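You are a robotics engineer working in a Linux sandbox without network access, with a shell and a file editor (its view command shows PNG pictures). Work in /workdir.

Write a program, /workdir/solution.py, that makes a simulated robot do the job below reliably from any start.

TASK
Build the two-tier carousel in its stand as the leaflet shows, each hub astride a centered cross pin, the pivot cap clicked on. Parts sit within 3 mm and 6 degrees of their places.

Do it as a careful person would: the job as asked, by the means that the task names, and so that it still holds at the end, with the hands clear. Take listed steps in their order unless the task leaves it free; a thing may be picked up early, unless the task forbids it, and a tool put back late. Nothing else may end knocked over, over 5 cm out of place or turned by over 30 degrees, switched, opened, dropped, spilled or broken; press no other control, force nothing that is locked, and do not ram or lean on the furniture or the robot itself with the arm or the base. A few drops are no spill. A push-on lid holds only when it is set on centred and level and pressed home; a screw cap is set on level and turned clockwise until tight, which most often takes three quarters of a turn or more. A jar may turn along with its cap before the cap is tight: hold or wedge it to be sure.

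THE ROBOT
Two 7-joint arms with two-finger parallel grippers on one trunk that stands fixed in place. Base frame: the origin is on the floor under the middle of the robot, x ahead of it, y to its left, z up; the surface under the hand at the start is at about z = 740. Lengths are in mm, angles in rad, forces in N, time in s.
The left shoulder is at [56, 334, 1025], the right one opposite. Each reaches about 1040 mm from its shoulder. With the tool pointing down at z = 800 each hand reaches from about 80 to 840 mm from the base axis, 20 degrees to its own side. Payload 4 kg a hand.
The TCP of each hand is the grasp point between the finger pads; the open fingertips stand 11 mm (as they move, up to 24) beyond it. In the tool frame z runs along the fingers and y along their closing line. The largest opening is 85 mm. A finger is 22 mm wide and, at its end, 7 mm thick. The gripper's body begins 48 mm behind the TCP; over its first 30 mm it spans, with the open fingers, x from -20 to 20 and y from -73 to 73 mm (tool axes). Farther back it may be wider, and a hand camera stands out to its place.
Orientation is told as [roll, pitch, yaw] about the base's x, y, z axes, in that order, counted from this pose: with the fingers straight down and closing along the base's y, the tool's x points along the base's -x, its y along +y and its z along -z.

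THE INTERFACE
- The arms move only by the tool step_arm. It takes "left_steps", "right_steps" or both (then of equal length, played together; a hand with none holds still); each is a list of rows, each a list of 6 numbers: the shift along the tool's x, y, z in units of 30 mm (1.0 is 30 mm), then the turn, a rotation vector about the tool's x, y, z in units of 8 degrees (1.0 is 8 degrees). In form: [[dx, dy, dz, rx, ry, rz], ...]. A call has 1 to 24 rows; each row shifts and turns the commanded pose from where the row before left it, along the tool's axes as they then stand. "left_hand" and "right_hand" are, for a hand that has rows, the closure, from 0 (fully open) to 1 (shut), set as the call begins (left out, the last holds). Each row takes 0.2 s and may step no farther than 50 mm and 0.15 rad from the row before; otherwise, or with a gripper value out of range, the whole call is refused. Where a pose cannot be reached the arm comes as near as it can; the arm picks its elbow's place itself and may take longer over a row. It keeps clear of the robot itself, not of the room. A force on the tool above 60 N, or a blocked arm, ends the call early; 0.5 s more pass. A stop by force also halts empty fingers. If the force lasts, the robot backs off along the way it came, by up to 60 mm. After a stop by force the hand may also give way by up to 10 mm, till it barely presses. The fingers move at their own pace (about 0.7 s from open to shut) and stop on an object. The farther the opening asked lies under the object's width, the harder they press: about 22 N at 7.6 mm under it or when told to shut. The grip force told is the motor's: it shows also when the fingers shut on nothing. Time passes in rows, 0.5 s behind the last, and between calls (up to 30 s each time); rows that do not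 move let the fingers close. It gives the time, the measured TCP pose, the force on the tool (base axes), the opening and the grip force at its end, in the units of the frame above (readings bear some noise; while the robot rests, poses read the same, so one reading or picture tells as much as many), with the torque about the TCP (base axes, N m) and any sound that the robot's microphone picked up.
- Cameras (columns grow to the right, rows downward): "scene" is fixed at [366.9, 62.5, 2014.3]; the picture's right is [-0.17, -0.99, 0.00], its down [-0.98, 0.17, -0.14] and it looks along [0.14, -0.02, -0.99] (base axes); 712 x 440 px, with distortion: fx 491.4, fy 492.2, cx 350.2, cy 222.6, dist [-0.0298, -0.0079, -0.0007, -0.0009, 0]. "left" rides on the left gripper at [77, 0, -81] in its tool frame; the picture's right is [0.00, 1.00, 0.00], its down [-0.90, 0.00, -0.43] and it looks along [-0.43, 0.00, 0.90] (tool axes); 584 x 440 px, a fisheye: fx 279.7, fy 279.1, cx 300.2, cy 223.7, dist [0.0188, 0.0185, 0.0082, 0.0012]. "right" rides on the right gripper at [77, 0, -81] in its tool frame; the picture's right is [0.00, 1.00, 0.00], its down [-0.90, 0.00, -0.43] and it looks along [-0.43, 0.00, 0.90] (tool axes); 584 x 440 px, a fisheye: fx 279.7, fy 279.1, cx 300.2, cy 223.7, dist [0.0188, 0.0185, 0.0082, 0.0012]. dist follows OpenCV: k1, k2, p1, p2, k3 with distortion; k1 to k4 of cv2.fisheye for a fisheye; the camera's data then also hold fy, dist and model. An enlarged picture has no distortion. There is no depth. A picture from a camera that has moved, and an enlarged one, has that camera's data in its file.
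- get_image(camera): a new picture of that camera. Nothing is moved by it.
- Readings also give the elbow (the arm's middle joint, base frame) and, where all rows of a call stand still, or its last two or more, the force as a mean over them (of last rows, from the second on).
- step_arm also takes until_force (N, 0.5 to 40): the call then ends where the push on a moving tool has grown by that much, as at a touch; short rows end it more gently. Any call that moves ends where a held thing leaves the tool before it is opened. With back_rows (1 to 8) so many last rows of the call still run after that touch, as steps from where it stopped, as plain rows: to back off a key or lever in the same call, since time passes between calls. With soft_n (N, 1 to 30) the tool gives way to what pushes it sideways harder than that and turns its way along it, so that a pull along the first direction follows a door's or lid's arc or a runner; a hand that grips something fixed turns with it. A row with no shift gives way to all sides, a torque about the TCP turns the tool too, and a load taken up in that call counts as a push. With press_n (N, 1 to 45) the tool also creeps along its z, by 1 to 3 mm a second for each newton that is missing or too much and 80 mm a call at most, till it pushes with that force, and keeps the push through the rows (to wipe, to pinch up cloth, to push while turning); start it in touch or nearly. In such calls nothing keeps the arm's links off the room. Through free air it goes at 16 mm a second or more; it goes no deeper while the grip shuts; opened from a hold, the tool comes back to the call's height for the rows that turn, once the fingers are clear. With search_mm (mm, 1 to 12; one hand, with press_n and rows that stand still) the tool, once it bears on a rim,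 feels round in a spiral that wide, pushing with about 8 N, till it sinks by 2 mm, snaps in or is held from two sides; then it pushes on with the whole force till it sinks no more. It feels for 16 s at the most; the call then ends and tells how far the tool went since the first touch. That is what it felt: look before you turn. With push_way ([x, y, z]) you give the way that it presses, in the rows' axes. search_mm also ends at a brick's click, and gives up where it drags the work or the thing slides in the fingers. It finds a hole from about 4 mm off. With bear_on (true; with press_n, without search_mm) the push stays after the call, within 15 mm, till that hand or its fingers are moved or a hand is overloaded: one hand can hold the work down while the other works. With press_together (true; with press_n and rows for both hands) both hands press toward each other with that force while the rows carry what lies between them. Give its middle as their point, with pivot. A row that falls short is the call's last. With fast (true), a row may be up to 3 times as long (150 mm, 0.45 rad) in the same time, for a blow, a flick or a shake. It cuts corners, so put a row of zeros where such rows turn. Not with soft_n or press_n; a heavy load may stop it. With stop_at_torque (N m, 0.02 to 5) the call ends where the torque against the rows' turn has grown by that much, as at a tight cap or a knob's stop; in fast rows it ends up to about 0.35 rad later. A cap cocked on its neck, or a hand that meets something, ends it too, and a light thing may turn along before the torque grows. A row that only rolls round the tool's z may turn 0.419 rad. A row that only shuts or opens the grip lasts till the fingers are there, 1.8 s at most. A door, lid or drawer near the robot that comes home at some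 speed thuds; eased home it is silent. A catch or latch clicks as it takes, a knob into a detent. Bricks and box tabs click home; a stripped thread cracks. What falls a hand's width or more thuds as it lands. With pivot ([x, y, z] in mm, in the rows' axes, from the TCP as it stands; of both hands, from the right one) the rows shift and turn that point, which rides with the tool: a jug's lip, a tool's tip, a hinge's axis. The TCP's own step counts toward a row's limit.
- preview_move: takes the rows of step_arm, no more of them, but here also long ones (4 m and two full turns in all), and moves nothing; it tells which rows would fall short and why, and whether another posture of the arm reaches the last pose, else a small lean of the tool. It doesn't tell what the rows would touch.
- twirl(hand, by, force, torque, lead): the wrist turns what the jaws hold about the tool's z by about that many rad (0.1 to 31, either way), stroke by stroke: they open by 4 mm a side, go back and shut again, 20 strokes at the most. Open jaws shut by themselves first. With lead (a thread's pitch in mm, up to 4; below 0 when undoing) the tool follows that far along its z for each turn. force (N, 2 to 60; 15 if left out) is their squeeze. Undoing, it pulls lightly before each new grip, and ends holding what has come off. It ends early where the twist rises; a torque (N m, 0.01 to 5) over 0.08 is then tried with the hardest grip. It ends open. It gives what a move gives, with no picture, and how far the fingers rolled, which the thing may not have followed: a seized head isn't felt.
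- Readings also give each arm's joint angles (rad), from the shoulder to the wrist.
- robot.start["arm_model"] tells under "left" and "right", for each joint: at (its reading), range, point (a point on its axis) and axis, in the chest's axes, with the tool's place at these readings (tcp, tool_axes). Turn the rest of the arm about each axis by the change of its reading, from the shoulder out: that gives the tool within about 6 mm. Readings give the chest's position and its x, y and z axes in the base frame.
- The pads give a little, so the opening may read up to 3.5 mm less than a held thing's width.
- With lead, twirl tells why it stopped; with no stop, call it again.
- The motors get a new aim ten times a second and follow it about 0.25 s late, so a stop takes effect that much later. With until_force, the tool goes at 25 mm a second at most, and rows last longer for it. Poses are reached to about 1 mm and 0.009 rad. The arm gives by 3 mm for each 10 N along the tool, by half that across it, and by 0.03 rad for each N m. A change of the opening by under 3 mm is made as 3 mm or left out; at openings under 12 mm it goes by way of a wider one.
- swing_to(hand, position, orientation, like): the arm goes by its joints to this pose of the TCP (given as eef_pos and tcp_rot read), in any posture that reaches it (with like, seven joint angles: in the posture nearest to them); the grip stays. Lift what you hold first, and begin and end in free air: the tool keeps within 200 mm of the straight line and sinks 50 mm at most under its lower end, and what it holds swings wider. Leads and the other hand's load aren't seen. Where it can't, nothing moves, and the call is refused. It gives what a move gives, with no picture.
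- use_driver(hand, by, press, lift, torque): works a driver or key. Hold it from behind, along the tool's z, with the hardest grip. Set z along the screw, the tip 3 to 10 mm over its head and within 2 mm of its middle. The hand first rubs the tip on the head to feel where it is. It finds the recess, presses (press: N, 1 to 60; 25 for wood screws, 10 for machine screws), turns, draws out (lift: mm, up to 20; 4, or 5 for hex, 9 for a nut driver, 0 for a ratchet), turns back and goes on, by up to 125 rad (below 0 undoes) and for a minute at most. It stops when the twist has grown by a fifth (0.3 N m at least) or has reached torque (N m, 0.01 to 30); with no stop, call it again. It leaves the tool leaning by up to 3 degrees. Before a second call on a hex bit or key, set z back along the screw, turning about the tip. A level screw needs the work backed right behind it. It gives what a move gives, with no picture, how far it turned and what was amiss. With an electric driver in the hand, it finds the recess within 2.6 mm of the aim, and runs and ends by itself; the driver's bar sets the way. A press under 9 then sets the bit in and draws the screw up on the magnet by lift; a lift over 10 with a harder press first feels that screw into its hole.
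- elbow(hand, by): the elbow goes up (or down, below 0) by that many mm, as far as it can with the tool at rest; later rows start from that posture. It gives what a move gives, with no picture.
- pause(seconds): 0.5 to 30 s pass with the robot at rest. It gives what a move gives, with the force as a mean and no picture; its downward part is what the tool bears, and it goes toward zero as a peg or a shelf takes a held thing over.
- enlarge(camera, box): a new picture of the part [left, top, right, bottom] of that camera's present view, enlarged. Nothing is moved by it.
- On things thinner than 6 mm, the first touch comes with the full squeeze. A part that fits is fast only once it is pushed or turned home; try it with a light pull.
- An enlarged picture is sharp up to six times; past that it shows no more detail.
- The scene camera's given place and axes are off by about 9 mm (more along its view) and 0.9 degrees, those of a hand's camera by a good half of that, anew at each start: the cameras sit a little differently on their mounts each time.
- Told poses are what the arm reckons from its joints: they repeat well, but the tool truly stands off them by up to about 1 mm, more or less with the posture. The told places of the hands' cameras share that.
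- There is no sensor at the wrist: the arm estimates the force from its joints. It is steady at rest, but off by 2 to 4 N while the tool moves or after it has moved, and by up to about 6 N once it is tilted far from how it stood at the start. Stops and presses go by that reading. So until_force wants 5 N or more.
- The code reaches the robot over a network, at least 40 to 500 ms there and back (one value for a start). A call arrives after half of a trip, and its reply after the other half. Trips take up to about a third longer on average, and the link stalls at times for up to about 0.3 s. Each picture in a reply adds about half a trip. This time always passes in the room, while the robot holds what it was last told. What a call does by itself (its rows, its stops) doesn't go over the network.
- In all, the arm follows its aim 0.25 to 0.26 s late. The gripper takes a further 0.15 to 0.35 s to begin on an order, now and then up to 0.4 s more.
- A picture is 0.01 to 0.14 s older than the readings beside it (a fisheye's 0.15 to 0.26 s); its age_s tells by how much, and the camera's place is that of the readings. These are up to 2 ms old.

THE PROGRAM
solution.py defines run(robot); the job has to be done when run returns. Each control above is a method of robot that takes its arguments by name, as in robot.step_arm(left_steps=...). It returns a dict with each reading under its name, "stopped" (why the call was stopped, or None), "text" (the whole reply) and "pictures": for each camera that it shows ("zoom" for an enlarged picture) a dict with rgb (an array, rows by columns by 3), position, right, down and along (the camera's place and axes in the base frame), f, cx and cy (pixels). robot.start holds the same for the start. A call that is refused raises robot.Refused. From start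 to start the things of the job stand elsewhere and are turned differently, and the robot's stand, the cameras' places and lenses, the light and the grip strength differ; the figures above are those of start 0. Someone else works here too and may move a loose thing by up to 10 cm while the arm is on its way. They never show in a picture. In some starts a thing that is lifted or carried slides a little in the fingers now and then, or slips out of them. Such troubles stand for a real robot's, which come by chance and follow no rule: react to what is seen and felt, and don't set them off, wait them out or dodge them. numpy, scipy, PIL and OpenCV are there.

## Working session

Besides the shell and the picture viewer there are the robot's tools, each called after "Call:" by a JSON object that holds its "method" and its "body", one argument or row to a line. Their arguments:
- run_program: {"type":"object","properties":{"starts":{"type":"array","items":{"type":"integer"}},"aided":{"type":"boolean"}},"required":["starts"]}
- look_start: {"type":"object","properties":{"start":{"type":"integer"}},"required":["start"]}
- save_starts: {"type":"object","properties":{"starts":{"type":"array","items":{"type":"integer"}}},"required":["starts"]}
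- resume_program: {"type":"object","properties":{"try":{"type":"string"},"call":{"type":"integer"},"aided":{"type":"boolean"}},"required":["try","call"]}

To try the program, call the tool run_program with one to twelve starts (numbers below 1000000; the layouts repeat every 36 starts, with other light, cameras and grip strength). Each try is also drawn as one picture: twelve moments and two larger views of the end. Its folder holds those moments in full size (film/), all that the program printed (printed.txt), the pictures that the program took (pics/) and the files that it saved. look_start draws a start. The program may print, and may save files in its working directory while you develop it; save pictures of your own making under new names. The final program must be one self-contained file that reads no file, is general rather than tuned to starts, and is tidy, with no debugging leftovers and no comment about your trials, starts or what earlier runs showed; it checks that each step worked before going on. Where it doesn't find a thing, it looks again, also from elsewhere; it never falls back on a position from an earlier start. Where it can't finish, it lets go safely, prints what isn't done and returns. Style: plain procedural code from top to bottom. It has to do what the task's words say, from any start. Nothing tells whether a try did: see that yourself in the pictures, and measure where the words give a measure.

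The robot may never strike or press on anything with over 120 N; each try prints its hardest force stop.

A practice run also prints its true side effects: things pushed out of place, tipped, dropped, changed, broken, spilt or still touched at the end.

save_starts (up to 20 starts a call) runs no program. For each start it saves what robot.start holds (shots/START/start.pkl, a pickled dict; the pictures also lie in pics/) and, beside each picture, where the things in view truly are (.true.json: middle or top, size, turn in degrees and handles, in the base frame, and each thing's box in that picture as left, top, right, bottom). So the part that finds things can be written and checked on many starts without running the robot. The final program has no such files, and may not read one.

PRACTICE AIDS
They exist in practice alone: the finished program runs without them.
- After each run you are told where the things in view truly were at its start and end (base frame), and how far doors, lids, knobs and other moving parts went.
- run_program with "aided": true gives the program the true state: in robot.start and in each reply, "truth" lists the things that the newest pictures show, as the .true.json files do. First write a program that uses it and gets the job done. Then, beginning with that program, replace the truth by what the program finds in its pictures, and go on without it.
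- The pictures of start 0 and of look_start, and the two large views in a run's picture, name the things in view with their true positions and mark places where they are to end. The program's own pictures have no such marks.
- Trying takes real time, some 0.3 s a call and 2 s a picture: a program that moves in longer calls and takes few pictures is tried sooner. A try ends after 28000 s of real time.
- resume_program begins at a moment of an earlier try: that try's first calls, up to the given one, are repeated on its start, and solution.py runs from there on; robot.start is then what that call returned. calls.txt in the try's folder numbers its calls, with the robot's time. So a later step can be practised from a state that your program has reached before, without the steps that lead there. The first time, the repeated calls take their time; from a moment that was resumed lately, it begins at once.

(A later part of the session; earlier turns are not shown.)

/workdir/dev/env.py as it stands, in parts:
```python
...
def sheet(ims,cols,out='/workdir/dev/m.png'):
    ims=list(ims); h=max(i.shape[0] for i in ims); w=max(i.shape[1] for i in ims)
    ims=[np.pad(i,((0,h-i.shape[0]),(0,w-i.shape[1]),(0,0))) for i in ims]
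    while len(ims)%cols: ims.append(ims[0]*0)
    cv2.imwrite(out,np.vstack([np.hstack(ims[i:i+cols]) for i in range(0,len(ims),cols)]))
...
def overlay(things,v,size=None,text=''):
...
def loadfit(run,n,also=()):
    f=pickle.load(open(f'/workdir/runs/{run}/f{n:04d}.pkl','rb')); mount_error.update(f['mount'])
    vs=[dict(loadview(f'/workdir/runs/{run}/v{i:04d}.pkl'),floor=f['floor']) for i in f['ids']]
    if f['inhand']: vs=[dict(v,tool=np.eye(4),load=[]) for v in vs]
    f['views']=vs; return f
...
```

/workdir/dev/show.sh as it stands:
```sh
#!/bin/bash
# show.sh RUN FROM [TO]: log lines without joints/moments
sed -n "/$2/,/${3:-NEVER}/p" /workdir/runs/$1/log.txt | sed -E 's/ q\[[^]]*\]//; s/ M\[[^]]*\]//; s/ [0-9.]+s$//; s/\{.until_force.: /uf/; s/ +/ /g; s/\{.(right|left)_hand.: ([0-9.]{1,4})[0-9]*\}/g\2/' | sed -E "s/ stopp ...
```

Call:
{"method": "run_program", "body": {
  "starts": [36,38,41]
}}

```text
start 36: the program ran to its end; ended at 2084 s after 1927 calls; force stops 0; side effects: car hub1 on the floor; picture: runs/031_start36/film.png
truly, at the start (base frame, mm): carousel stand middle [530.0, 46.0, 768.0], turned 164.0 degrees; carousel pole middle [823.0, -237.0, 781.0], turned 3.0 degrees; cross pin middle [723.0, -421.0, 775.0], turned -87.0 degrees; tray hub middle [731.0, -125.0, 778.0], turned -87.0 degrees; carousel tray middle [481.0, 442.0, 753.0], turned -121.0 degrees; tray partition middle [765.0, 486.0, 771.0], turned 0.0 degrees; tray partition middle [765.0, 450.0, 771.0], turned 0.0 degrees; tray partition middle [765.0, 414.0, 771.0], turned 0.0 degrees; tray partition middle [765.0, 378.0, 771.0], turned 0.0 degrees; retaining collar middle [740.0, -271.0, 769.0], turned -87.0 degrees; cross pin middle [763.0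, -418.0, 775.0], turned -87.0 degrees; tray hub middle [736.0, -197.0, 778.0], turned -87.0 degrees; carousel tray middle [481.0, -360.0, 753.0], turned 20.0 degrees; tray partition middle [765.0, 342.0, 771.0], turned 0.0 degrees; tray partition middle [765.0, 306.0, 771.0], turned 0.0 degrees; tray partition middle [765.0, 270.0, 771.0], turned 0.0 degrees
truly, at the end (base frame, mm): carousel stand middle [530.0, 46.0, 768.0], turned 164.0 degrees; carousel pole middle [531.0, 46.0, 914.0], turned 164.0 degrees; cross pin middle [724.0, -420.0, 775.0], turned -87.0 degrees; tray hub middle [-586.0, 778.0, 18.0], turned -140.0 degrees; carousel tray middle [482.0, 444.0, 753.0], turned -121.0 degrees; tray partition middle [524.0, 514.0, 769.0], turned 59.0 degrees; tray partition middle [765.0, 449.0, 771.0], turned 0.0 degrees; tray partition middle [787.0, 408.0, 762.0], turned 170.0 degrees; tray partition middle [415.0, 484.0, 769.0], turned 149.0 degrees; retaining collar middle [635.0, -247.0, 749.0], turned 145.0 degrees; cross pin middle [764.0, -417.0, 775.0], turned -87.0 degrees; tray hub middle [649.0, 531.0, 762.0], turned 164.0 degrees; carousel tray middle [480.0, -360.0, 753.0], turned 20.0 degrees; tray partition middle [765.0, 339.0, 771.0], turned 0.0 degrees; tray partition middle [765.0, 303.0, 771.0], turned 0.0 degrees; tray partition middle [765.0, 267.0, 771.0], turned 0.0 degrees
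OK cap tilt 129 tries 1 calls 67 True [ 0.2  0.1 -2.6  0.  -0.2 -0. ]
FAILED hub 1 five tries
OK collar 1 tilt 180 tries 4 calls 121 True [ 0.  -0.2 -2.6 -0.7 -0.4 -0. ]
FAILED collar 1 a place is out of the left arm's reach
OK partition 1 tilt 90 tries 1 calls 78 True [-0.7 -0.2 -0.9  0.  -0.   0.1]
FAILED cap a cap is not to be found
OK hub 2 tilt 125 tries 1 calls 106 True [-0.   1.  -2.   0.2  0.  -0. ]
FAILED hub 2 a place is out of the left arm's reach
OK partition 3 tilt 0 tries 1 calls 54 True [ 0.5 -0.1  1.   0.   0.  -0. ]

start 38: the program ran to its end; ended at 854 s after 612 calls; force stops 0; side effects: none; picture: runs/031_start38/film.png
truly, at the start (base frame, mm): carousel stand middle [364.0, -95.0, 768.0], turned -41.0 degrees; carousel pole middle [671.0, -375.0, 781.0], turned -5.0 degrees; cross pin middle [545.0, -542.0, 775.0], turned -95.0 degrees; tray hub middle [597.0, -250.0, 778.0], turned -95.0 degrees; carousel tray middle [335.0, 274.0, 753.0], turned 125.0 degrees; tray partition middle [615.0, 336.0, 771.0], turned 0.0 degrees; tray partition middle [615.0, 300.0, 771.0], turned 0.0 degrees; tray partition middle [615.0, 264.0, 771.0], turned 0.0 degrees; tray partition middle [615.0, 228.0, 771.0], turned 0.0 degrees; retaining collar middle [584.0, -397.0, 769.0], turned -95.0 degrees; cross pin middle [585.0, -546.0, 775.0], turned -95.0 degrees; tray hub middle [590.0, -323.0, 778.0], turned -95.0 degrees; carousel tray middle [340.0, -408.0, 753.0], turned -91.0 degrees; tray partition middle [615.0, 192.0, 771.0], turned 0.0 degrees; tray partition middle [615.0, 156.0, 771.0], turned 0.0 degrees; tray partition middle [615.0, 120.0, 771.0], turned 0.0 degrees
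truly, at the end (base frame, mm): carousel stand middle [364.0, -95.0, 768.0], turned -41.0 degrees; carousel pole middle [365.0, -95.0, 913.0], turned -41.0 degrees; cross pin middle [545.0, -542.0, 775.0], turned -95.0 degrees; tray hub middle [420.0, 560.0, 758.0], turned 90.0 degrees; carousel tray middle [335.0, 273.0, 753.0], turned 125.0 degrees; tray partition middle [733.0, 214.0, 742.0], turned -95.0 degrees; tray partition middle [615.0, 293.0, 771.0], turned 0.0 degrees; tray partition middle [615.0, 257.0, 771.0], turned 0.0 degrees; tray partition middle [615.0, 221.0, 771.0], turned 0.0 degrees; retaining collar middle [732.0, -535.0, 749.0], turned 39.0 degrees; cross pin middle [585.0, -546.0, 775.0], turned -95.0 degrees; tray hub middle [532.0, -203.0, 765.0], turned 12.0 degrees; carousel tray middle [340.0, -408.0, 753.0], turned -91.0 degrees; tray partition middle [614.0, 186.0, 771.0], turned 0.0 degrees; tray partition middle [290.0, 338.0, 769.0], turned 125.0 degrees; tray partition middle [615.0, 113.0, 771.0], turned 0.0 degrees
FAILED cap the cap is not where it was
OK hub 1 tilt 125 tries 1 calls 103 True [ 1.1 -0.  -1.  -0.   0.2  0. ]
OK collar 1 tilt 0 tries 1 calls 76 True [-0.1  0.   0.4  0.  -0.  -0. ]
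OK partition 1 tilt 3 tries 2 calls 96 True [-0.1  0.7  0.7 -0.   0.   0.2]
FAILED cap the cap is not where it was
OK hub 2 tilt 0 tries 1 calls 94 True [-0.7  0.   0.4 -0.   0.1  0. ]
FAILED partition 3 the partition 3 is not where it was

start 41: the program ran to its end; ended at 1235 s after 1144 calls; force stops 0; side effects: none; picture: runs/031_start41/film.png
truly, at the start (base frame, mm): carousel stand middle [424.0, 64.0, 768.0], turned 91.0 degrees; carousel pole middle [775.0, -262.0, 781.0], turned 0.0 degrees; cross pin middle [665.0, -440.0, 775.0], turned -90.0 degrees; tray hub middle [690.0, -145.0, 778.0], turned -90.0 degrees; carousel tray middle [404.0, 404.0, 753.0], turned -37.0 degrees; tray partition middle [715.0, 436.0, 771.0], turned 0.0 degrees; tray partition middle [715.0, 400.0, 771.0], turned 0.0 degrees; tray partition middle [715.0, 364.0, 771.0], turned 0.0 degrees; tray partition middle [715.0, 328.0, 771.0], turned 0.0 degrees; retaining collar middle [690.0, -292.0, 769.0], turned -90.0 degrees; cross pin middle [705.0, -440.0, 775.0], turned -90.0 degrees; tray hub middle [690.0, -218.0, 778.0], turned -90.0 degrees; carousel tray middle [414.0, -407.0, 753.0], turned -109.0 degrees; tray partition middle [715.0, 292.0, 771.0], turned 0.0 degrees; tray partition middle [715.0, 256.0, 771.0], turned 0.0 degrees; tray partition middle [715.0, 220.0, 771.0], turned 0.0 degrees
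truly, at the end (base frame, mm): carousel stand middle [424.0, 64.0, 768.0], turned 91.0 degrees; carousel pole middle [424.0, 64.0, 913.0], turned -178.0 degrees; cross pin middle [665.0, -440.0, 775.0], turned -90.0 degrees; tray hub middle [541.0, -198.0, 758.0], turned 0.0 degrees; carousel tray middle [404.0, 405.0, 753.0], turned -37.0 degrees; tray partition middle [453.0, 469.0, 769.0], turned -127.0 degrees; tray partition middle [716.0, 406.0, 771.0], turned -1.0 degrees; tray partition middle [342.0, 452.0, 769.0], turned 143.0 degrees; tray partition middle [713.0, 335.0, 771.0], turned -1.0 degrees; retaining collar middle [567.0, -447.0, 754.0], turned 175.0 degrees; cross pin middle [705.0, -440.0, 775.0], turned -90.0 degrees; tray hub middle [419.0, -201.0, 758.0], turned -90.0 degrees; carousel tray middle [414.0, -407.0, 753.0], turned -109.0 degrees; tray partition middle [714.0, 295.0, 771.0], turned -1.0 degrees; tray partition middle [713.0, 262.0, 771.0], turned -1.0 degrees; tray partition middle [712.0, 226.0, 771.0], turned -1.0 degrees
FAILED cap five tries
OK hub 1 tilt 0 tries 1 calls 67 True [-0.2 -0.2  0.3 -0.   0.2  0. ]
FAILED collar 1 a collar is not to be found
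OK partition 1 tilt 81 tries 1 calls 79 True [-0.6  0.3 -0.9 -0.  -0.   0.1]
FAILED cap neither hand can take the cap to its place
OK hub 2 tilt 125 tries 1 calls 95 True [-0.2  0.2 -0.7 -0.5  0.   0. ]
OK partition 3 tilt 4 tries 1 calls 79 True [-0.4  0.3  0.7 -0.  -0.   0. ]
```

```bash
cd /workdir; for s in 36 38 41; do echo "#### $s"; grep -a "TROUBLE\|SLIP\|REFOUND\|=====\|DROP\|MISFIT" runs/031_start$s/log.txt | sed -E 's/ +/ /g; s/\.[0-9]+//g' | cut -c1-110; done
```

```text
#### 36
===== pole
===== cap
DROP cap [ 713 -204 873 ] rpy [ -3. 87 -141]
REFOUND cap [ 644 -264 761] rpy [129 -0 -35]
===== hub 1
DROP hub 1 [ 678 -244 890] rpy [-179 -85 96]
REFOUND hub 1 [ 616 -270 776] rpy [-180. 0. 53]
TROUBLE in hand_over the fingers missed the hub 1
TROUBLE in put_back there is no free way for the right arm
TROUBLE in put_back there is no free way for the right arm
TROUBLE in put_back there is no free way for the right arm
TROUBLE in put_back there is no free way for the right arm
===== collar 1
DROP collar 1 [ 711 -496 868] rpy [-178 85 -104]
REFOUND collar 1 [ 804 -496 757] rpy [180. -0. 45]
TROUBLE in fetch the fingers missed the collar 1
TROUBLE in fetch the fingers met something at the collar 1
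TROUBLE in fetch the fingers met something at the collar 1
TROUBLE in put_back a place is out of the left arm's reach
===== partition 1
DROP partition 1 [613 180 932] rpy [ -1 87 119 ]
REFOUND partition 1 [556 214 742] rpy [ 90 0 144]
MISFIT 1
===== cap
DROP cap [ 653 -495 926] rpy [179 83 -18]
REFOUND cap [ 614 -247 781] rpy [129 -0. 52]
TROUBLE in hover neither hand can take the cap to its place
REFOUND cap [ 614 -248 781] rpy [129 -0. 53]
TROUBLE in hover neither hand can take the cap to its place
TROUBLE in search a cap is not to be found
===== hub 2
DROP hub 2 [ 755 -501 884] rpy [173 -89. 170]
REFOUND hub 2 [ 643 -573 772] rpy [179 56 10]
TROUBLE in put_back a place is out of the left arm's reach
===== partition 3
DROP partition 3 [772 412 862] rpy [ 0. 55 117]
REFOUND partition 3 [764 372 770] rpy [ 0. 0. -0]
MISFIT 1
#### 38
===== pole
===== cap
TROUBLE in hover the cap is not where it was
===== hub 1
DROP hub 1 [ 612 -343 858] rpy [ 0 81 66 ]
REFOUND hub 1 [ 681 -427 792] rpy [-123 0 57]
===== collar 1
DROP collar 1 [ 695 -558 847] rpy [-179 80 29 ]
REFOUND collar 1 [ 725 -544 764] rpy [132 -0 129]
===== partition 1
DROP partition 1 [629 165 932] rpy [-177 83 33]
REFOUND partition 1 [614 150 770] rpy [ 0. -0 -0]
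TROUBLE in fetch the partition 1 is no longer under the fingers
REFOUND partition 1 [614 150 770] rpy [-0. -0 -0]
MISFIT 0
===== cap
TROUBLE in hover the cap is not where it was
===== hub 2
DROP hub 2 [ 681 -213 884] rpy [-179 86 -92]
REFOUND hub 2 [ 652 -215 760] rpy [ 0 0 -56]
===== partition 3
TROUBLE in hover the partition 3 is not where it was
#### 41
===== pole
===== cap
DROP cap [ 655 -518 858] rpy [-179 81 -87]
REFOUND cap [ 706 -641 753] rpy [ 89 0. 175]
TROUBLE in hover neither hand can take the cap to its place
REFOUND cap [ 706 -641 753] rpy [ 89 0. 175]
TROUBLE in hover neither hand can take the cap to its place
REFOUND cap [ 706 -641 753] rpy [ 89 0. 175]
TROUBLE in hover neither hand can take the cap to its place
REFOUND cap [ 706 -641 753] rpy [ 89 0. 175]
TROUBLE in hover neither hand can take the cap to its place
REFOUND cap [ 706 -641 753] rpy [ 90 0. 175]
TROUBLE in hover neither hand can take the cap to its place
===== hub 1
DROP hub 1 [ 660 -347 898] rpy [172 89 -50]
REFOUND hub 1 [ 656 -331 759] rpy [ 0 0 -36]
===== collar 1
DROP collar 1 [ 619 -416 896] rpy [ 0 -81 107]
REFOUND collar 1 [ 567 -447 758] rpy [-179 0 34]
TROUBLE in hover the collar 1 is not where it was
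REFOUND collar 1 [ 568 -445 763] rpy [133. 0 -4]
TROUBLE in hover the collar 1 is not where it was
REFOUND collar 1 [ 568 -445 764] rpy [133. 0 -4]
TROUBLE in hover the collar 1 is not where it was
REFOUND collar 1 [ 568 -445 764] rpy [133. 0 -4]
TROUBLE in hover the collar 1 is not where it was
TROUBLE in search a collar is not to be found
===== partition 1
DROP partition 1 [641 142 926] rpy [179 86 -94]
REFOUND partition 1 [607 148 742] rpy [89 0 48]
MISFIT 0
===== cap
TROUBLE in hover neither hand can take the cap to its place
===== hub 2
DROP hub 2 [ 774 -484 909] rpy [177 -86 65]
REFOUND hub 2 [ 603 -712 772] rpy [-179 56 -141]
===== partition 3
DROP partition 3 [675 304 902] rpy [-167 89 -40]
REFOUND partition 3 [712 337 771] rpy [-0 0 -1]
MISFIT 0
```

```bash
cd /workdir; dev/show.sh 031_start36 "DROP hub 1" "DROP partition 1" | grep -v "sightings.*\[\]$" | cut -c1-165 | head -120
```

```text
DROP hub 1 [ 678.54 -244.52 890.46] rpy [-179.49 -85.25 96.98]
 #246 t398 step_ r n1 g0.41 p[665.6, -203.1, 886.6] F[0.9, 2.9, 1.7] w50.4 
>> refind hub 1
>> search
 #248 t406 swing r n0 p[742.1, -108.5, 1077.4] F[0.9, 4.2, 1.7] w50.4 
 #249 t411 swing r n0 p[620.2, -224.0, 1034.5] F[1.0, 1.8, -0.2] w50.4 
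 sightings ['hub'] 776 tilt 180 [([616.0, -270.0], 0.47)]
REFOUND hub 1 [ 616.24 -270.48 776.31] rpy [-180. 0. 53.75]
>> recover
>> fetch hub 1
>> hover hub 1
 #270 t431 step_ r n1 g0.10 p[620.3, -223.6, 1034.6] F[1.1, 1.8, -0.4] w76.4 
 #271 t434 swing r n0 p[615.9, -270.5, 832.2] F[1.8, 1.6, -0.3] w76.4 
 #272 t435 step_ r n2 p[598.0, -295.0, 832.6] F[1.1, 2.4, -0.2] w76.4 
 #275 t438 step_ r n3 p[633.6, -246.4, 832.8] F[0.4, 0.7, -0.5] w76.4 
 #278 t440 step_ r n2 p[616.3, -270.2, 832.9] F[0.5, 2.4, -0.6] w76.4 
 fit24 hub v[274, 277] s=0.74 d=[-0.3 -0.26 2.14 -7.27 7.63 0. ] [ 618.32 -268.47 778.15] rpy [-178.12 10.37 53.93]
>> hover hub 1
 #279 t445 swing r n0 p[616.6, -270.1, 835.0] F[0.7, -0.9, -1.3] w76.4 
 #280 t446 step_ r n2 p[637.5, -291.4, 834.4] F[1.9, 2.4, -2.1] w76.4 
 #283 t449 step_ r n3 p[595.7, -248.1, 835.4] F[1.6, 1.7, -2.6] w76.4 
 #286 t452 step_ r n2 p[616.5, -270.1, 835.1] F[0.5, 2.3, -1.6] w76.4 
 fit25 hub v[282, 285] s=0.79 d=[-0.3 -0.17 -0.27 0.13 -0.11 -0. ] [ 617.99 -268.68 777.89] rpy [-178.14 10.2 53.92]
 #287 t454 step_ r n6 uf7} p[615.9, -270.8, 809.6] F[1.6, 2.6, -1.4] w76.4 
 fit26 hub v[289] s=0.80 d=[-0.14 -0.05 0.13 0. 0. -0. ] [ 617.85 -268.73 778.02] rpy [-178.14 10.2 53.92]
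 #290 t457 step_ r n8 uf8} p[616.1, -270.2, 779.6] F[1.6, 2.3, -0.4] w76.4 
 fit27 hub v[292] s=0.82 d=[ 0.14 0.05 -0.01 0. 0. -0. ] [ 617.99 -268.68 778.01] rpy [-178.13 10.2 53.92]
 #293 t460 step_ r n1 g0.45 p[616.4, -270.4, 780.2] F[1.6, 2.3, -0.2] w55.9 
 #294 t462 step_ r n7 uf15} p[616.6, -270.1, 806.2] F[0.4, 2.6, -2.8] w55.9 
 #295 t464 step_ r n4 p[616.0, -270.2, 859.8] F[2.1, 1.7, -2.4] w55.9 
SNAPSHOT hub1_held call 295
>> hand_over right
 fit28 hub INHAND v[297] s=0.66 d=[ 0.01 -0.14 0.12 0.02 0.08 -0. ] [ 2.31 -0.14 2.31] rpy [ 1.88 -10.29 -10.33]
 REFUSED swing_to it found no way there; nothing moved
 #299 t471 swing r n0 p[651.6, -52.6, 839.0] F[2.5, -0.3, -1.5] w55.9 
 #300 t473 swing r n0 p[659.7, 131.4, 870.6] F[4.2, 1.8, -0.6] w55.9 
 #301 t476 swing r n0 p[611.1, 335.5, 903.3] F[7.5, 2.3, 0.2] w55.9 
 #302 t478 step_ l n1 g0.48 p[300.0, 520.1, 1079.9] F[0.7, -0.9, 0.1] w44.4 
 #303 t483 swing l n0 p[597.3, 469.7, 898.6] F[3.3, -1.6, 0.1] w44.4 
 #304 t487 step_ l n14 uf8} p[604.4, 404.3, 902.5] F[2.4, -0.7, -1.8] w44.4 
 #305 t489 step_ l n6 uf8} p[606.1, 380.6, 904.4] F[3.1, -0.8, -0.5] w44.4 
 #307 t491 step_ l n1 g0.76 p[605.7, 381.6, 904.3] F[3.2, -0.5, -0.7] w34.5 
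TROUBLE in hand_over the fingers missed the hub 1
SNAPSHOT trouble1 call 307
PRINT the fingers missed the hub 1
>> recover
>> withdraw right
>> put_back right
TROUBLE in put_back there is no free way for the right arm
SNAPSHOT trouble2 call 307
PRINT there is no free way for the right arm
>> recover
>> withdraw right
>> put_back right
TROUBLE in put_back there is no free way for the right arm
SNAPSHOT trouble3 call 307
PRINT there is no free way for the right arm
>> recover
>> withdraw right
>> put_back right
TROUBLE in put_back there is no free way for the right arm
SNAPSHOT trouble4 call 307
PRINT there is no free way for the right arm
>> recover
>> withdraw right
>> put_back right
TROUBLE in put_back there is no free way for the right arm
SNAPSHOT trouble5 call 307
PRINT there is no free way for the right arm
 #308 t522 step_ r n1 g0.0 p[611.4, 335.3, 903.4] F[5.7, 2.1, 0.1] w84.9 
===== collar 1
>> fetch collar 1
>> hover collar 1
 #309 t526 swing l n0 p[418.7, 580.2, 1034.5] F[1.9, -0.8, -1.4] w29.9 
 #310 t528 swing l n0 p[299.1, 519.8, 1079.9] F[0.9, 0.7, 0.1] w29.9 
 #311 t529 step_ r n1 g0.38 p[611.3, 335.3, 903.3] F[6.5, 2.2, 0.1] w52.0 
 #312 t532 swing r n0 p[738.0, -279.3, 844.5] F[6.0, 3.9, 0.7] w52.0 
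 #313 t533 step_ r n2 p[708.6, -270.8, 844.7] F[4.3, 1.4, -1.0] w52.0 
 #316 t536 step_ r n3 p[766.3, -286.2, 844.0] F[2.1, 3.5, 0.2] w52.0 
 #319 t539 step_ r n2 p[737.4, -278.0, 844.6] F[2.7, 3.1, 0.5] w52.0 
 fit29 collar v[315, 318] s=0.73 d=[ 0.25 0.34 -0.03 0.03 -0.01 0. ] [ 740.12 -271.21 759.91] rpy [ -0.02 0.03 103.71]
 #320 t541 step_ r n6 uf7} p[737.6, -278.0, 819.0] F[2.5, 3.6, 1.8] w52.0 
 fit30 collar v[322] s=0.77 d=[-0.04 -0.01 -0.03 0.02 -0. 0. ] [ 740.09 -271.21 759.88] rpy [ -0.03 0.01 103.71]
 #323 t545 step_ r n8 uf8} p[737.7, -277.9, 789.7] F[3.0, 2.4, 0.0] w52.0 
 fit31 collar v[325] s=0.76 d=[-0.01 -0. -0.07 0.02 -0. 0. ] [ 740.07 -271.21 759.81] rpy [ -0.04 -0.01 103.71]
 #326 t547 step_ r n1 g0.74 p[737.7, -278.0, 789.9] F[2.9, 2.5, 0.1] w32.0 
 #327 t549 step_ r n7 uf15} p[737.7, -278.1, 815.4] F[4.6, 3.4, -1.7] w32.0 
 #328 t551 step_ r n4 p[738.2, -277.9, 870.1] F[3.8, 2.8, -0.6] w32.0 
SNAPSHOT collar1_held call 328
 #329 t554 swing r n0 p[693.0, -369.8, 907.9] F[1.2, 2.1, -1.6] w32.0 
 #330 t557 swing r n0 p[716.1, -466.7, 872.2] F[-1.9, 1.4, -2.2] w32.0 
DROP collar 1 [ 711.22 -496.98 868.12] rpy [-178.5 85.98 -104.38]
 #331 t558 step_ r n1 g0.38 p[716.1, -467.0, 872.3] F[-1.9, 1.3, -2.1] w52.0 
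 text: heard: thud
>> refind collar 1
>> search
 #333 t567 swing r n0 p[673.4, -496.4, 895.6] F[-0.7, 0.7, -2.3] w52.0 
 #334 t572 swing r n0 p[657.7, -488.1, 1035.1] F[0.8, 2.7, -2.3] w52.0 
 sightings ['collar'] 784 tilt 133 [([797.0, -497.0], 0.32)]
 sightings ['collar'] 778 tilt 180 [([799.0, -498.0], 0.35)]
 sightings ['collar'] 758 tilt 180 [([804.0, -496.0], 0.77)]
REFOUND collar 1 [ 804.36 -496.22 757.88] rpy [180. -0. 45.84]
>> recover
>> fetch collar 1
>> hover collar 1
 #347 t581 step_ r n1 g0.08 p[657.7, -488.1, 1034.5] F[0.5, 2.7, -1.9] w78.0 
 #348 t584 swing r n0 p[801.2, -493.3, 822.4] F[-0.6, -0.6, -1.3] w78.0 
 #349 t585 step_ r n2 p[780.1, -515.1, 823.0] F[1.4, 2.1, -1.1] w78.0 
 #352 t588 step_ r n3 p[821.9, -472.0, 822.5] F[-4.3, 1.6, -2.0] w78.0 
 #355 t590 step_ r n2 p[801.4, -493.7, 822.6] F[1.7, 1.4, -1.3] w78.0 
 fit32 collar v[351, 354] s=0.81 d=[ 0.23 0.02 -0.14 0.41 0.55 -0. ] [ 804.68 -496.26 757.74] rpy [-179.32 0.08 45.84]
 #356 t592 step_ r n6 uf7} p[801.6, -494.2, 797.3] F[-0.3, 1.4, 0.5] w78.0 
 fit33 collar v[358] s=0.87 d=[ 0.21 -0.13 -0.04 -0. -0. -0. ] [ 804.89 -496.39 757.71] rpy [-179.33 0.08 45.84]
 #359 t596 step_ r n8 uf8} p[804.5, -492.2, 774.7] F[0.4, 3.1, 6.0] w79.6 
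 fit34 collar v[361] s=0.88 d=[ 0.02 0.15 0.15 -0. -0. -0. ] [ 804.91 -496.24 757.86] rpy [-179.33 0.08 45.84]
 #362 t599 step_ r n1 g0.43 p[807.5, -489.4, 781.3] F[-0.5, 6.1, 11.2] w46.0 
 #363 t601 step_ r n1 g0.08 p[807.9, -489.9, 780.9] F[-0.1, 1.2, -2.7] w78.9 
 #364 t602 step_ r n3 p[801.6, -494.0, 823.1] F[1.3, 2.7, -0.8] w78.9 
TROUBLE in fetch the fingers missed the collar 1
SNAPSHOT trouble6 call 364
```

```bash
cd /workdir; python3 - <<'E'
exec(open('dev/env.py').read())
ims=[]
for n in (24,27):
    f=loadfit('031_start36',n)
    for v in f['views']: ims.append(overlay([('hub',f['pose'],[])],v,500,str(n)))
sheet(ims,3)
E
```

```text
(no output)
```

View /workdir/dev/m.png

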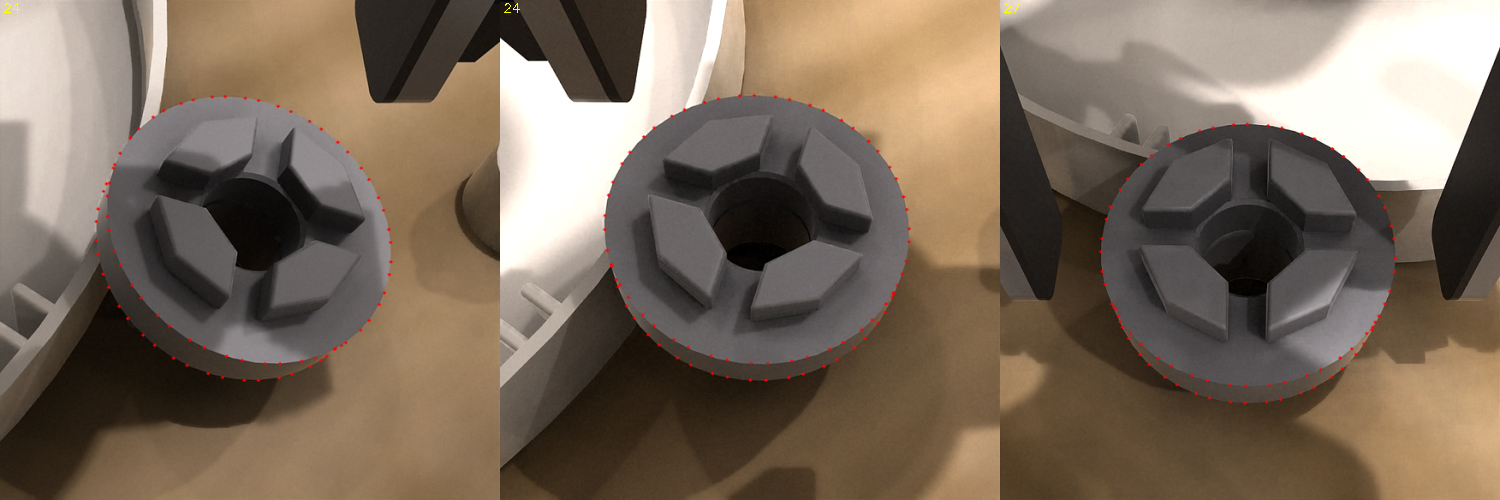

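```bash
cd /workdir && wc -l src/*.py && cat src/a_base.py
```

```text
  198 src/a_base.py
  141 src/b_vision.py
  330 src/c_arms.py
  335 src/d_find.py
  608 src/e_handle.py
   37 src/f_run.py
 1649 total
"""Builds the two-tier corner carousel as its leaflet shows.

Lengths are in mm and angles in rad. A pose is a 4 x 4 matrix in the base frame. Every part is
found with the hand cameras, which are calibrated first, by fitting a model of its edges.
"""
import math
from functools import lru_cache, reduce
from itertools import combinations, product

import cv2
import numpy as np
from numpy.linalg import inv, norm
from scipy.optimize import least_squares
from scipy.sparse.csgraph import dijkstra
from scipy.spatial import cKDTree
from scipy.spatial.transform import Rotation

# ---------------------------------------------------------------- poses

QUARTER = math.pi / 2


def shift(x=0.0, y=0.0, z=0.0):
    pose = np.eye(4)
    pose[:3, 3] = x, y, z
    return pose


def turn(x=0.0, y=0.0, z=0.0):
    pose = np.eye(4)
    pose[:3, :3] = Rotation.from_rotvec([x, y, z]).as_matrix()
    return pose


def spins(count):
    return [turn(z=2 * math.pi * k / count) for k in range(count)]


def nudge(six):
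    return shift(*six[:3]) @ turn(*six[3:])


def gap(a, b):
    """Shift and turn from pose a to pose b, in the axes of a."""
    d = inv(a) @ b
    return np.r_[d[:3, 3], Rotation.from_matrix(d[:3, :3]).as_rotvec()]


def carry(pose, points):
    return np.asarray(points, float) @ pose[:3, :3].T + pose[:3, 3]


def unit(v):
    return v / np.maximum(norm(v, axis=-1, keepdims=True), 1e-9)


def heading(pose):
    return math.atan2(pose[1, 0], pose[0, 0])


def lean(tilt):
    """The fingers point down and, by tilt, ahead along x; the camera trails behind them."""
    return turn(y=-tilt) @ np.diag([-1.0, 1.0, -1.0, 1.0])


# ---------------------------------------------------------------- the parts

TABLE_Z, FOAM_Z, SOCKET_Z = 740.0, 760.0, 796.0
FOOT, POLE_TOP, POLE_R, HOLES = 44.0, 279.0, 9.5, (39.0, 179.0)
HUB_SLOT, HUB_FLANGE, HUB_TOP, TRAY_FLOOR, TRAY_TOP, SLOT_R = 6.4, 16.5, 36.0, 3.8, 26.0, 79.4
PIN_HALF, CAP_BORE, CAP_TOP = 33.0, 12.5, 30.0
SAMPLES = 7


def pieces(curve, length, size):
    """Cuts a curve, given over 0..1, into short runs of sample points."""
    count = max(1, round(length / size))
    return curve((np.arange(count)[:, None] + np.linspace(0.05, 0.95, SAMPLES)) / count)


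def line(a, b, outward=(0, 0, 0), fillet=0.0, size=7.0):
    """A straight edge; a rounded one lies a little inside the sharp corner."""
    a, b, outward = np.array(a, float), np.array(b, float), unit(np.array(outward, float))
    trim = unit(b - a) * fillet
    a, b = a + trim - 0.414 * fillet * outward, b - trim - 0.414 * fillet * outward
    return [(run, outward, fillet) for run in pieces(lambda t: a + t[..., None] * (b - a), norm(b - a), size)]


def loop(curve, length, size):
    runs = pieces(lambda t: np.stack(np.broadcast_arrays(*curve(2 * math.pi * t)), -1), length, size)
    return [(run, np.zeros(3), 0.0) for run in runs]


def ring(radius, z, size=7.0):
    return loop(lambda a: (radius * np.cos(a), radius * np.sin(a), z), 6.3 * radius, min(size, 0.6 * radius))


def fourfold(edges):
    turns = [turn(z=k * QUARTER) for k in range(4)]
    return [(carry(t, run), carry(t, outward), fillet) for t in turns for run, outward, fillet in edges]


def block(low, high, fillet, size=7.0):
    edges = []
    for axis in range(3):
        for first, second in ((0, 0), (0, 1), (1, 0), (1, 1)):
            side = np.roll([0.5, first, second], axis)
            a = np.where(side == 1, high, low).astype(float)
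            b = np.where(side == 0, low, high).astype(float)
            edges += line(a, b, 2 * side - 1, fillet, size)
    return edges


def square_hole(half, z, fillet):
    return fourfold(line((half, -half, z), (half, half, z), (-1, 0, 1), fillet))


def cross_hole(z, side):
    return loop(lambda a: (side * np.sqrt(POLE_R ** 2 - (3.2 * np.cos(a)) ** 2), 3.2 * np.cos(a), z + 3.2 * np.sin(a)), 20, 1.7)


def solid(boxes=(), tubes=()):
    """A body of boxes (low corner, high corner) and of tubes round z (inner radius, outer radius, from, to)."""
    return dict(boxes=boxes, tubes=tubes, size=max(norm(np.abs(box).max(0)) for box in [*boxes, *[[t[1:]] for t in tubes]]))


def distance(shape, pose, points):
    """How far the points lie outside a body."""
    x, y, z = np.moveaxis(carry(inv(pose), points), -1, 0)
    radius = np.hypot(x, y)
    sides = [(a[0] - x, x - b[0], a[1] - y, y - b[1], a[2] - z, z - b[2]) for a, b in shape["boxes"]]
    sides += [((inner or -outer) - radius, radius - outer, bottom - z, z - top) for inner, outer, bottom, top in shape["tubes"]]
    return reduce(np.minimum, [reduce(np.maximum, side) for side in sides])


def skin(shape, pitch):
    """Points all over a body."""
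    def spaced(a, b):
        return np.linspace(a, b, math.ceil((b - a) / pitch) + 1)
    points = [(x, y, z) for a, b in shape["boxes"] for x, y, z in product(*map(spaced, a, b))
              if x in (a[0], b[0]) or y in (a[1], b[1]) or z in (a[2], b[2])]
    for inner, outer, bottom, top in shape["tubes"]:
        points += [(r * math.cos(s / r), r * math.sin(s / r), z)
                   for r in spaced(inner or outer, outer) for s in spaced(0, 6 * r) for z in spaced(bottom, top)]
    return np.array(points)


def model(edges, barrels=(), boxes=(), tubes=()):
    """A body with its edges. A barrel (radius, from, to) is a full tube that shows two side lines."""
    runs, outward, fillet = (np.array(column) for column in zip(*edges))
    shape = solid(boxes, [*tubes, *[(0, *barrel) for barrel in barrels]])
    return dict(shape, runs=runs, outward=outward, fillet=fillet, barrels=barrels, skin=skin(shape, 16))


SOCKET_BOX = ((-20, -20, -20), (20, 20, 0))
FOOT_BOX = ((-6.7, -6.7, -FOOT), (6.7, 6.7, 0))
HUB_BOX = ((-15, -15, HUB_FLANGE), (15, 15, HUB_TOP))
BOSS_BOX = ((-22, -22, TRAY_FLOOR), (22, 22, TRAY_TOP))
PLATE_BOX = ((-56.5, -2.5, -25), (56.5, 2.5, 25))
RIB_BOXES = [((x, y - 1.65, TRAY_FLOOR), (x + 8.9, y + 1.65, TRAY_TOP)) for x in (22, 127.9) for y in (-4.27, 4.27)]
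MODELS = {
    "socket": model(block(*SOCKET_BOX, 1.0) + square_hole(6.85, 0, 1.0), boxes=[SOCKET_BOX, ((-90, -90, -56), (90, 90, -20))]),
    "pole": model(block(*FOOT_BOX, 1.0) + ring(POLE_R, 0, 3) + ring(POLE_R - 1.5, POLE_TOP, 3) + ring(POLE_R, POLE_TOP - 1.5, 3)
                  + [e for z in HOLES for side in (-1, 1) for e in cross_hole(z, side)],
                  barrels=[(POLE_R, 0, POLE_TOP - 1.5)], boxes=[FOOT_BOX]),
    "pin": model(2 * (ring(2, -33) + ring(2, 33)) + ring(3, -31) + ring(3, 31), barrels=[(3, -31, 31)]),
    "hub": model(block(*HUB_BOX, 1.0) + ring(9.75, HUB_TOP) + ring(28, HUB_FLANGE) + ring(28, HUB_SLOT),
                 barrels=[(28, HUB_SLOT, HUB_FLANGE)], boxes=[HUB_BOX]),
    "tray": model(block(*BOSS_BOX, 1.0) + square_hole(15.1, TRAY_TOP, 1.0) + ring(140.9, TRAY_TOP, 14) + ring(136.7, TRAY_TOP, 14)
                  + fourfold([e for box in RIB_BOXES for e in block(*box, 1.0, 9) if norm(e[0][-1] - e[0][0]) > 3]),
                  boxes=[BOSS_BOX], tubes=[(136.7, 140.9, 0, TRAY_TOP), (15, 140, 0, TRAY_FLOOR)]),
    "partition": model(block(*PLATE_BOX, 1.0, 11) + 4 * [e for e in block(*PLATE_BOX, 1.0) if np.ptp(e[0][:, 1]) > 1], boxes=[PLATE_BOX]),
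    "collar": model(ring(29, 0) + ring(29, 4) + ring(16, 4) + ring(16, 18) + ring(10.3, 18), barrels=[(29, 0, 4), (16, 4, 18)]),
    "cap": model(ring(13.5, 0) + ring(13.5, 18) + ring(4.5, 18) + ring(4.5, 29) + ring(3.5, 30),
                 barrels=[(13.5, 0, 18), (4.5, 18, 29)]),
}
FOCUS = dict(socket=((0, 0, -5), 45), pole=((0, 0, 15), 85), pin=((0, 0, 0), 48), hub=((0, 0, 18), 48), tray=((0, 0, 12), 65),
             partition=((0, 0, 10), 80), collar=((0, 0, 9), 45), cap=((0, 0, 15), 35))


def focus(kind, pose):
    """The middle and the radius of the ball that holds a part's telling features."""
    point, radius = FOCUS[kind]
    return carry(pose, point), radius


def toppled(kind, pose):
    """Whether a part that should stand upright lies on its side or its head."""
    return kind not in ("pole", "pin") and pose[2, 2] < 0.6


def lowest(kind, pose):
    return carry(pose, MODELS[kind]["runs"])[..., 2].min()


def floor_under(kind, pose):
    level = lowest(kind, pose) + 10 if toppled(kind, pose) else focus(kind, pose)[0][2]
    return FOAM_Z if level > FOAM_Z else TABLE_Z
```

```bash
cd /workdir && cat src/b_vision.py
```

```text
# ---------------------------------------------------------------- fitting a part to pictures

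MOUNT = np.array([[0, -0.9028, -0.43, 77], [1, 0, 0, 0], [0, -0.43, 0.9028, -81], [0, 0, 0, 1]])
mount_error = {}


def camera_pose(view):
    return view["tool"] @ MOUNT @ nudge(mount_error[view["hand"]])


def project(view, points):
    """Pixels of the points, and their depths."""
    local = carry(inv(camera_pose(view)), points)
    depth = np.maximum(local[..., 2], 1.0)
    return local[..., :2] / depth[..., None] * view["f"] + view["centre"], depth


def sample(image, pixels):
    pixels = pixels.astype(np.float32)
    return cv2.remap(image, pixels[..., 0], pixels[..., 1], cv2.INTER_LINEAR, borderMode=cv2.BORDER_REPLICATE)


def in_picture(view, pixels):
    return np.all((pixels > 2) & (pixels < np.array(view["image"].shape[1::-1]) - 3), axis=-1)


def fingertip(width):
    """How far the fingertips stand beyond the TCP."""
    return 24.3 - 13.3 * ((width - 6) / 79) ** 2


def gripper_shape(width):
    tip, half, span = fingertip(width), width / 2, 64 + width / 8.5
    finger = [((-11, half, tip - 6), (11, half + 7, tip)), ((-11, half, tip - 39), (11, half + 14, tip - 6)),
              ((-20, half + 2, -55), (20, half + 30, tip - 39))]
    mirrored = [((a[0], -b[1], a[2]), (b[0], -a[1], b[2])) for a, b in finger]
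    return solid(finger + mirrored + [((-20, -span, -105), (13, span, -50))])


@lru_cache(None)
def hand_skin(width):
    behind = solid([((-53, -15, -117), (-29, 15, -79)), ((0, -48, -166), (76, 48, -128))], [(0, 38, -128, -95)])
    camera = product(((62, -88), (73, -83), (84, -78), (90, -90), (96, -101), (75, -111)), (-13, 0, 13))
    return np.vstack([skin(gripper_shape(width), 15), skin(behind, 17), [(x, y, z) for (x, z), y in camera]])


def hidden(shape, pose, eye, points, margin):
    """Which of the points a body, grown by the margin, hides from the eye."""
    rays = points[..., None, :] + (eye - points)[..., None, :] * np.linspace(0.07, 0.92, 90)[:, None] ** 2
    return np.any(distance(shape, pose, rays) < margin, axis=-1)


def visible_edges(kind, pose, view, others):
    """Runs of edge points of a part that this view should show, in the base frame."""
    shape, eye = MODELS[kind], camera_pose(view)[:3, 3]
    local_eye = carry(inv(pose), eye)
    runs, outward = shape["runs"], shape["outward"]
    along, sight = unit(runs[:, -1] - runs[:, 0]), local_eye - runs[:, SAMPLES // 2]
    sight = unit(sight - along * np.sum(sight * along, 1, keepdims=True))
    facing = np.sum(outward * sight, 1, keepdims=True)
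    rim = np.where(facing < 0.707, unit(outward - facing * sight) - outward, 0)
    runs = (runs + (shape["fillet"][:, None] * rim)[:, None])[facing[:, 0] > -0.7]
    for radius, bottom, top in shape["barrels"]:
        half = math.acos(min(1.0, radius / max(norm(local_eye[:2]), 1e-6)))
        for angle in math.atan2(local_eye[1], local_eye[0]) + np.array([-half, half]):
            x, y = radius * math.cos(angle), radius * math.sin(angle)
            runs = np.concatenate([runs, [edge[0] for edge in line((x, y, bottom), (x, y, top))]])
    runs = carry(pose, runs)
    pixels, depth = project(view, runs)
    shown = norm(pixels[:, -1] - pixels[:, 0], axis=1) * depth[:, 0] / view["f"] / norm(runs[:, -1] - runs[:, 0], axis=1)
    runs = runs[np.all(in_picture(view, pixels), 1) & (shown > 0.2) & (runs[:, SAMPLES // 2, 2] > view["floor"])]
    blockers = [(shape, pose, -0.5), (gripper_shape(view["width"]), view["tool"], 0.6)]
    for blocker, where, margin in blockers + [(MODELS[name], where, 0.5) for name, where in [*others, *view["load"]]]:
        runs = runs[~np.any(hidden(blocker, where, eye, runs[:, [0, -1]], margin), 1)]
    return runs


def edge_candidates(view, runs, basis, reach):
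    """For each run: how a nudge in the basis moves it across itself, and the clearest image edges beside it (mm)."""
    pixels, depth = project(view, runs)
    scale = view["f"] / depth[:, SAMPLES // 2]
    across = unit(np.gradient(pixels, axis=1))[..., ::-1] * [1, -1]
    middle = carry(inv(basis), runs[:, SAMPLES // 2])
    jacobian = np.stack([np.sum((project(view, carry(basis @ nudge(step), middle))[0] - pixels[:, SAMPLES // 2])
                                * across[:, SAMPLES // 2], 1) for step in np.eye(6) * 1e-4], 1) / 1e-4 / scale[:, None]
    blur = max(1.1, np.median(scale) * max(0.15, reach / 30))
    pitch = blur / np.median(scale) / 1.5
    offsets = np.arange(-math.ceil(reach / pitch) - 2, math.ceil(reach / pitch) + 3) * pitch
    grid = pixels[:, :, None] + across[:, :, None] * (offsets * scale[:, None, None])[..., None]
    colour = sample(cv2.GaussianBlur(view["image"], (0, 0), blur), grid.reshape(-1, len(offsets), 2))
    slope = 3.75 * np.gradient(colour.reshape(*grid.shape[:3], 3), axis=2)
    contrast = np.sqrt(np.mean(slope.mean(1) ** 2, -1))
    clarity = contrast ** 2 / (contrast ** 2 + 0.7 * slope.var(1).mean(-1) + 0.04 ** 2)
    before, here, after = contrast[:, :-2], contrast[:, 1:-1], contrast[:, 2:]
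    usable = (here > before) & (here >= after) & in_picture(view, grid[:, SAMPLES // 2, 1:-1])
    strength = np.where(usable, clarity[:, 1:-1] * (0.7 + 0.3 * here / (here + 0.15)), 0)
    place = offsets[1:-1] + pitch * np.clip(0.5 * (before - after) / np.minimum(before - 2 * here + after, -1e-9), -0.5, 0.5)
    best = np.argsort(-strength, axis=1)[:, :6]
    return jacobian, np.take_along_axis(place, best, 1), np.take_along_axis(strength, best, 1)


def fit(kind, guess, views, spread, basis=None, others=()):
    """The pose of a part that best explains the views, and the share of its edges that are seen there.

    spread says how far the guess may be off along and about the axes of the basis, which is the part itself if none is given.
    """
    basis = guess if basis is None else basis
    spread, local, x = np.array(spread, float), inv(basis) @ guess, np.zeros(6)
    random, expected = np.random.default_rng(0), 0
    finest = max(0.25, 0.6 * min(project(view, guess[:3, 3])[1] / view["f"] for view in views))
    start = float(np.clip(max(spread[:3].max(), 25 * spread[3:].max()) / 2, 2 * finest, 4.0))
    for stage, tolerance in enumerate(np.geomspace(start, finest, 4)):
        here = basis @ nudge(x)
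        reach = max(1.5, 6 * tolerance)
        found = [(view, visible_edges(kind, here @ local, view, others)) for view in views]
        found = [edge_candidates(view, runs, here, reach) for view, runs in found if len(runs)]
        if sum(len(f[0]) for f in found) < 6:
            return guess, 0.0
        jacobian, place, strength = (np.concatenate(column) for column in zip(*found))
        jacobian, start_at, expected = jacobian * spread, x / spread, expected or len(place)

        def agreement(steps):
            miss = (steps @ jacobian.T)[..., None].astype(np.float32) - place.astype(np.float32)
            return strength * np.exp(-0.5 * (miss / tolerance) ** 2)

        def best_of(steps):
            return steps[np.argmax(agreement(steps).max(-1).sum(-1) - 0.3 * np.sum((start_at + steps) ** 2, -1))]

        step = best_of(np.vstack([np.zeros(6), random.normal(0, tolerance / start, (600 if stage == 0 else 150, 6))]))
        for direction in np.linalg.svd(jacobian, full_matrices=False)[2]:
            span = min(2.5, reach / max(np.abs(jacobian @ direction).max(), 1e-6))
            step = best_of(step + np.linspace(-span, span, 31)[:, None] * direction)
        for _ in range(8):
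            match = agreement(step)
            weight = match.max(1) / (2 * tolerance) ** 2
            target = place[np.arange(len(place)), match.argmax(1)]
            step = np.linalg.solve(jacobian.T * weight @ jacobian + np.eye(6), jacobian.T @ (weight * target) - start_at)
        x = gap(basis, here @ nudge(step * spread))
    return basis @ nudge(x) @ local, float(np.sum(agreement(step).max(1)) / max(len(place), expected))
```

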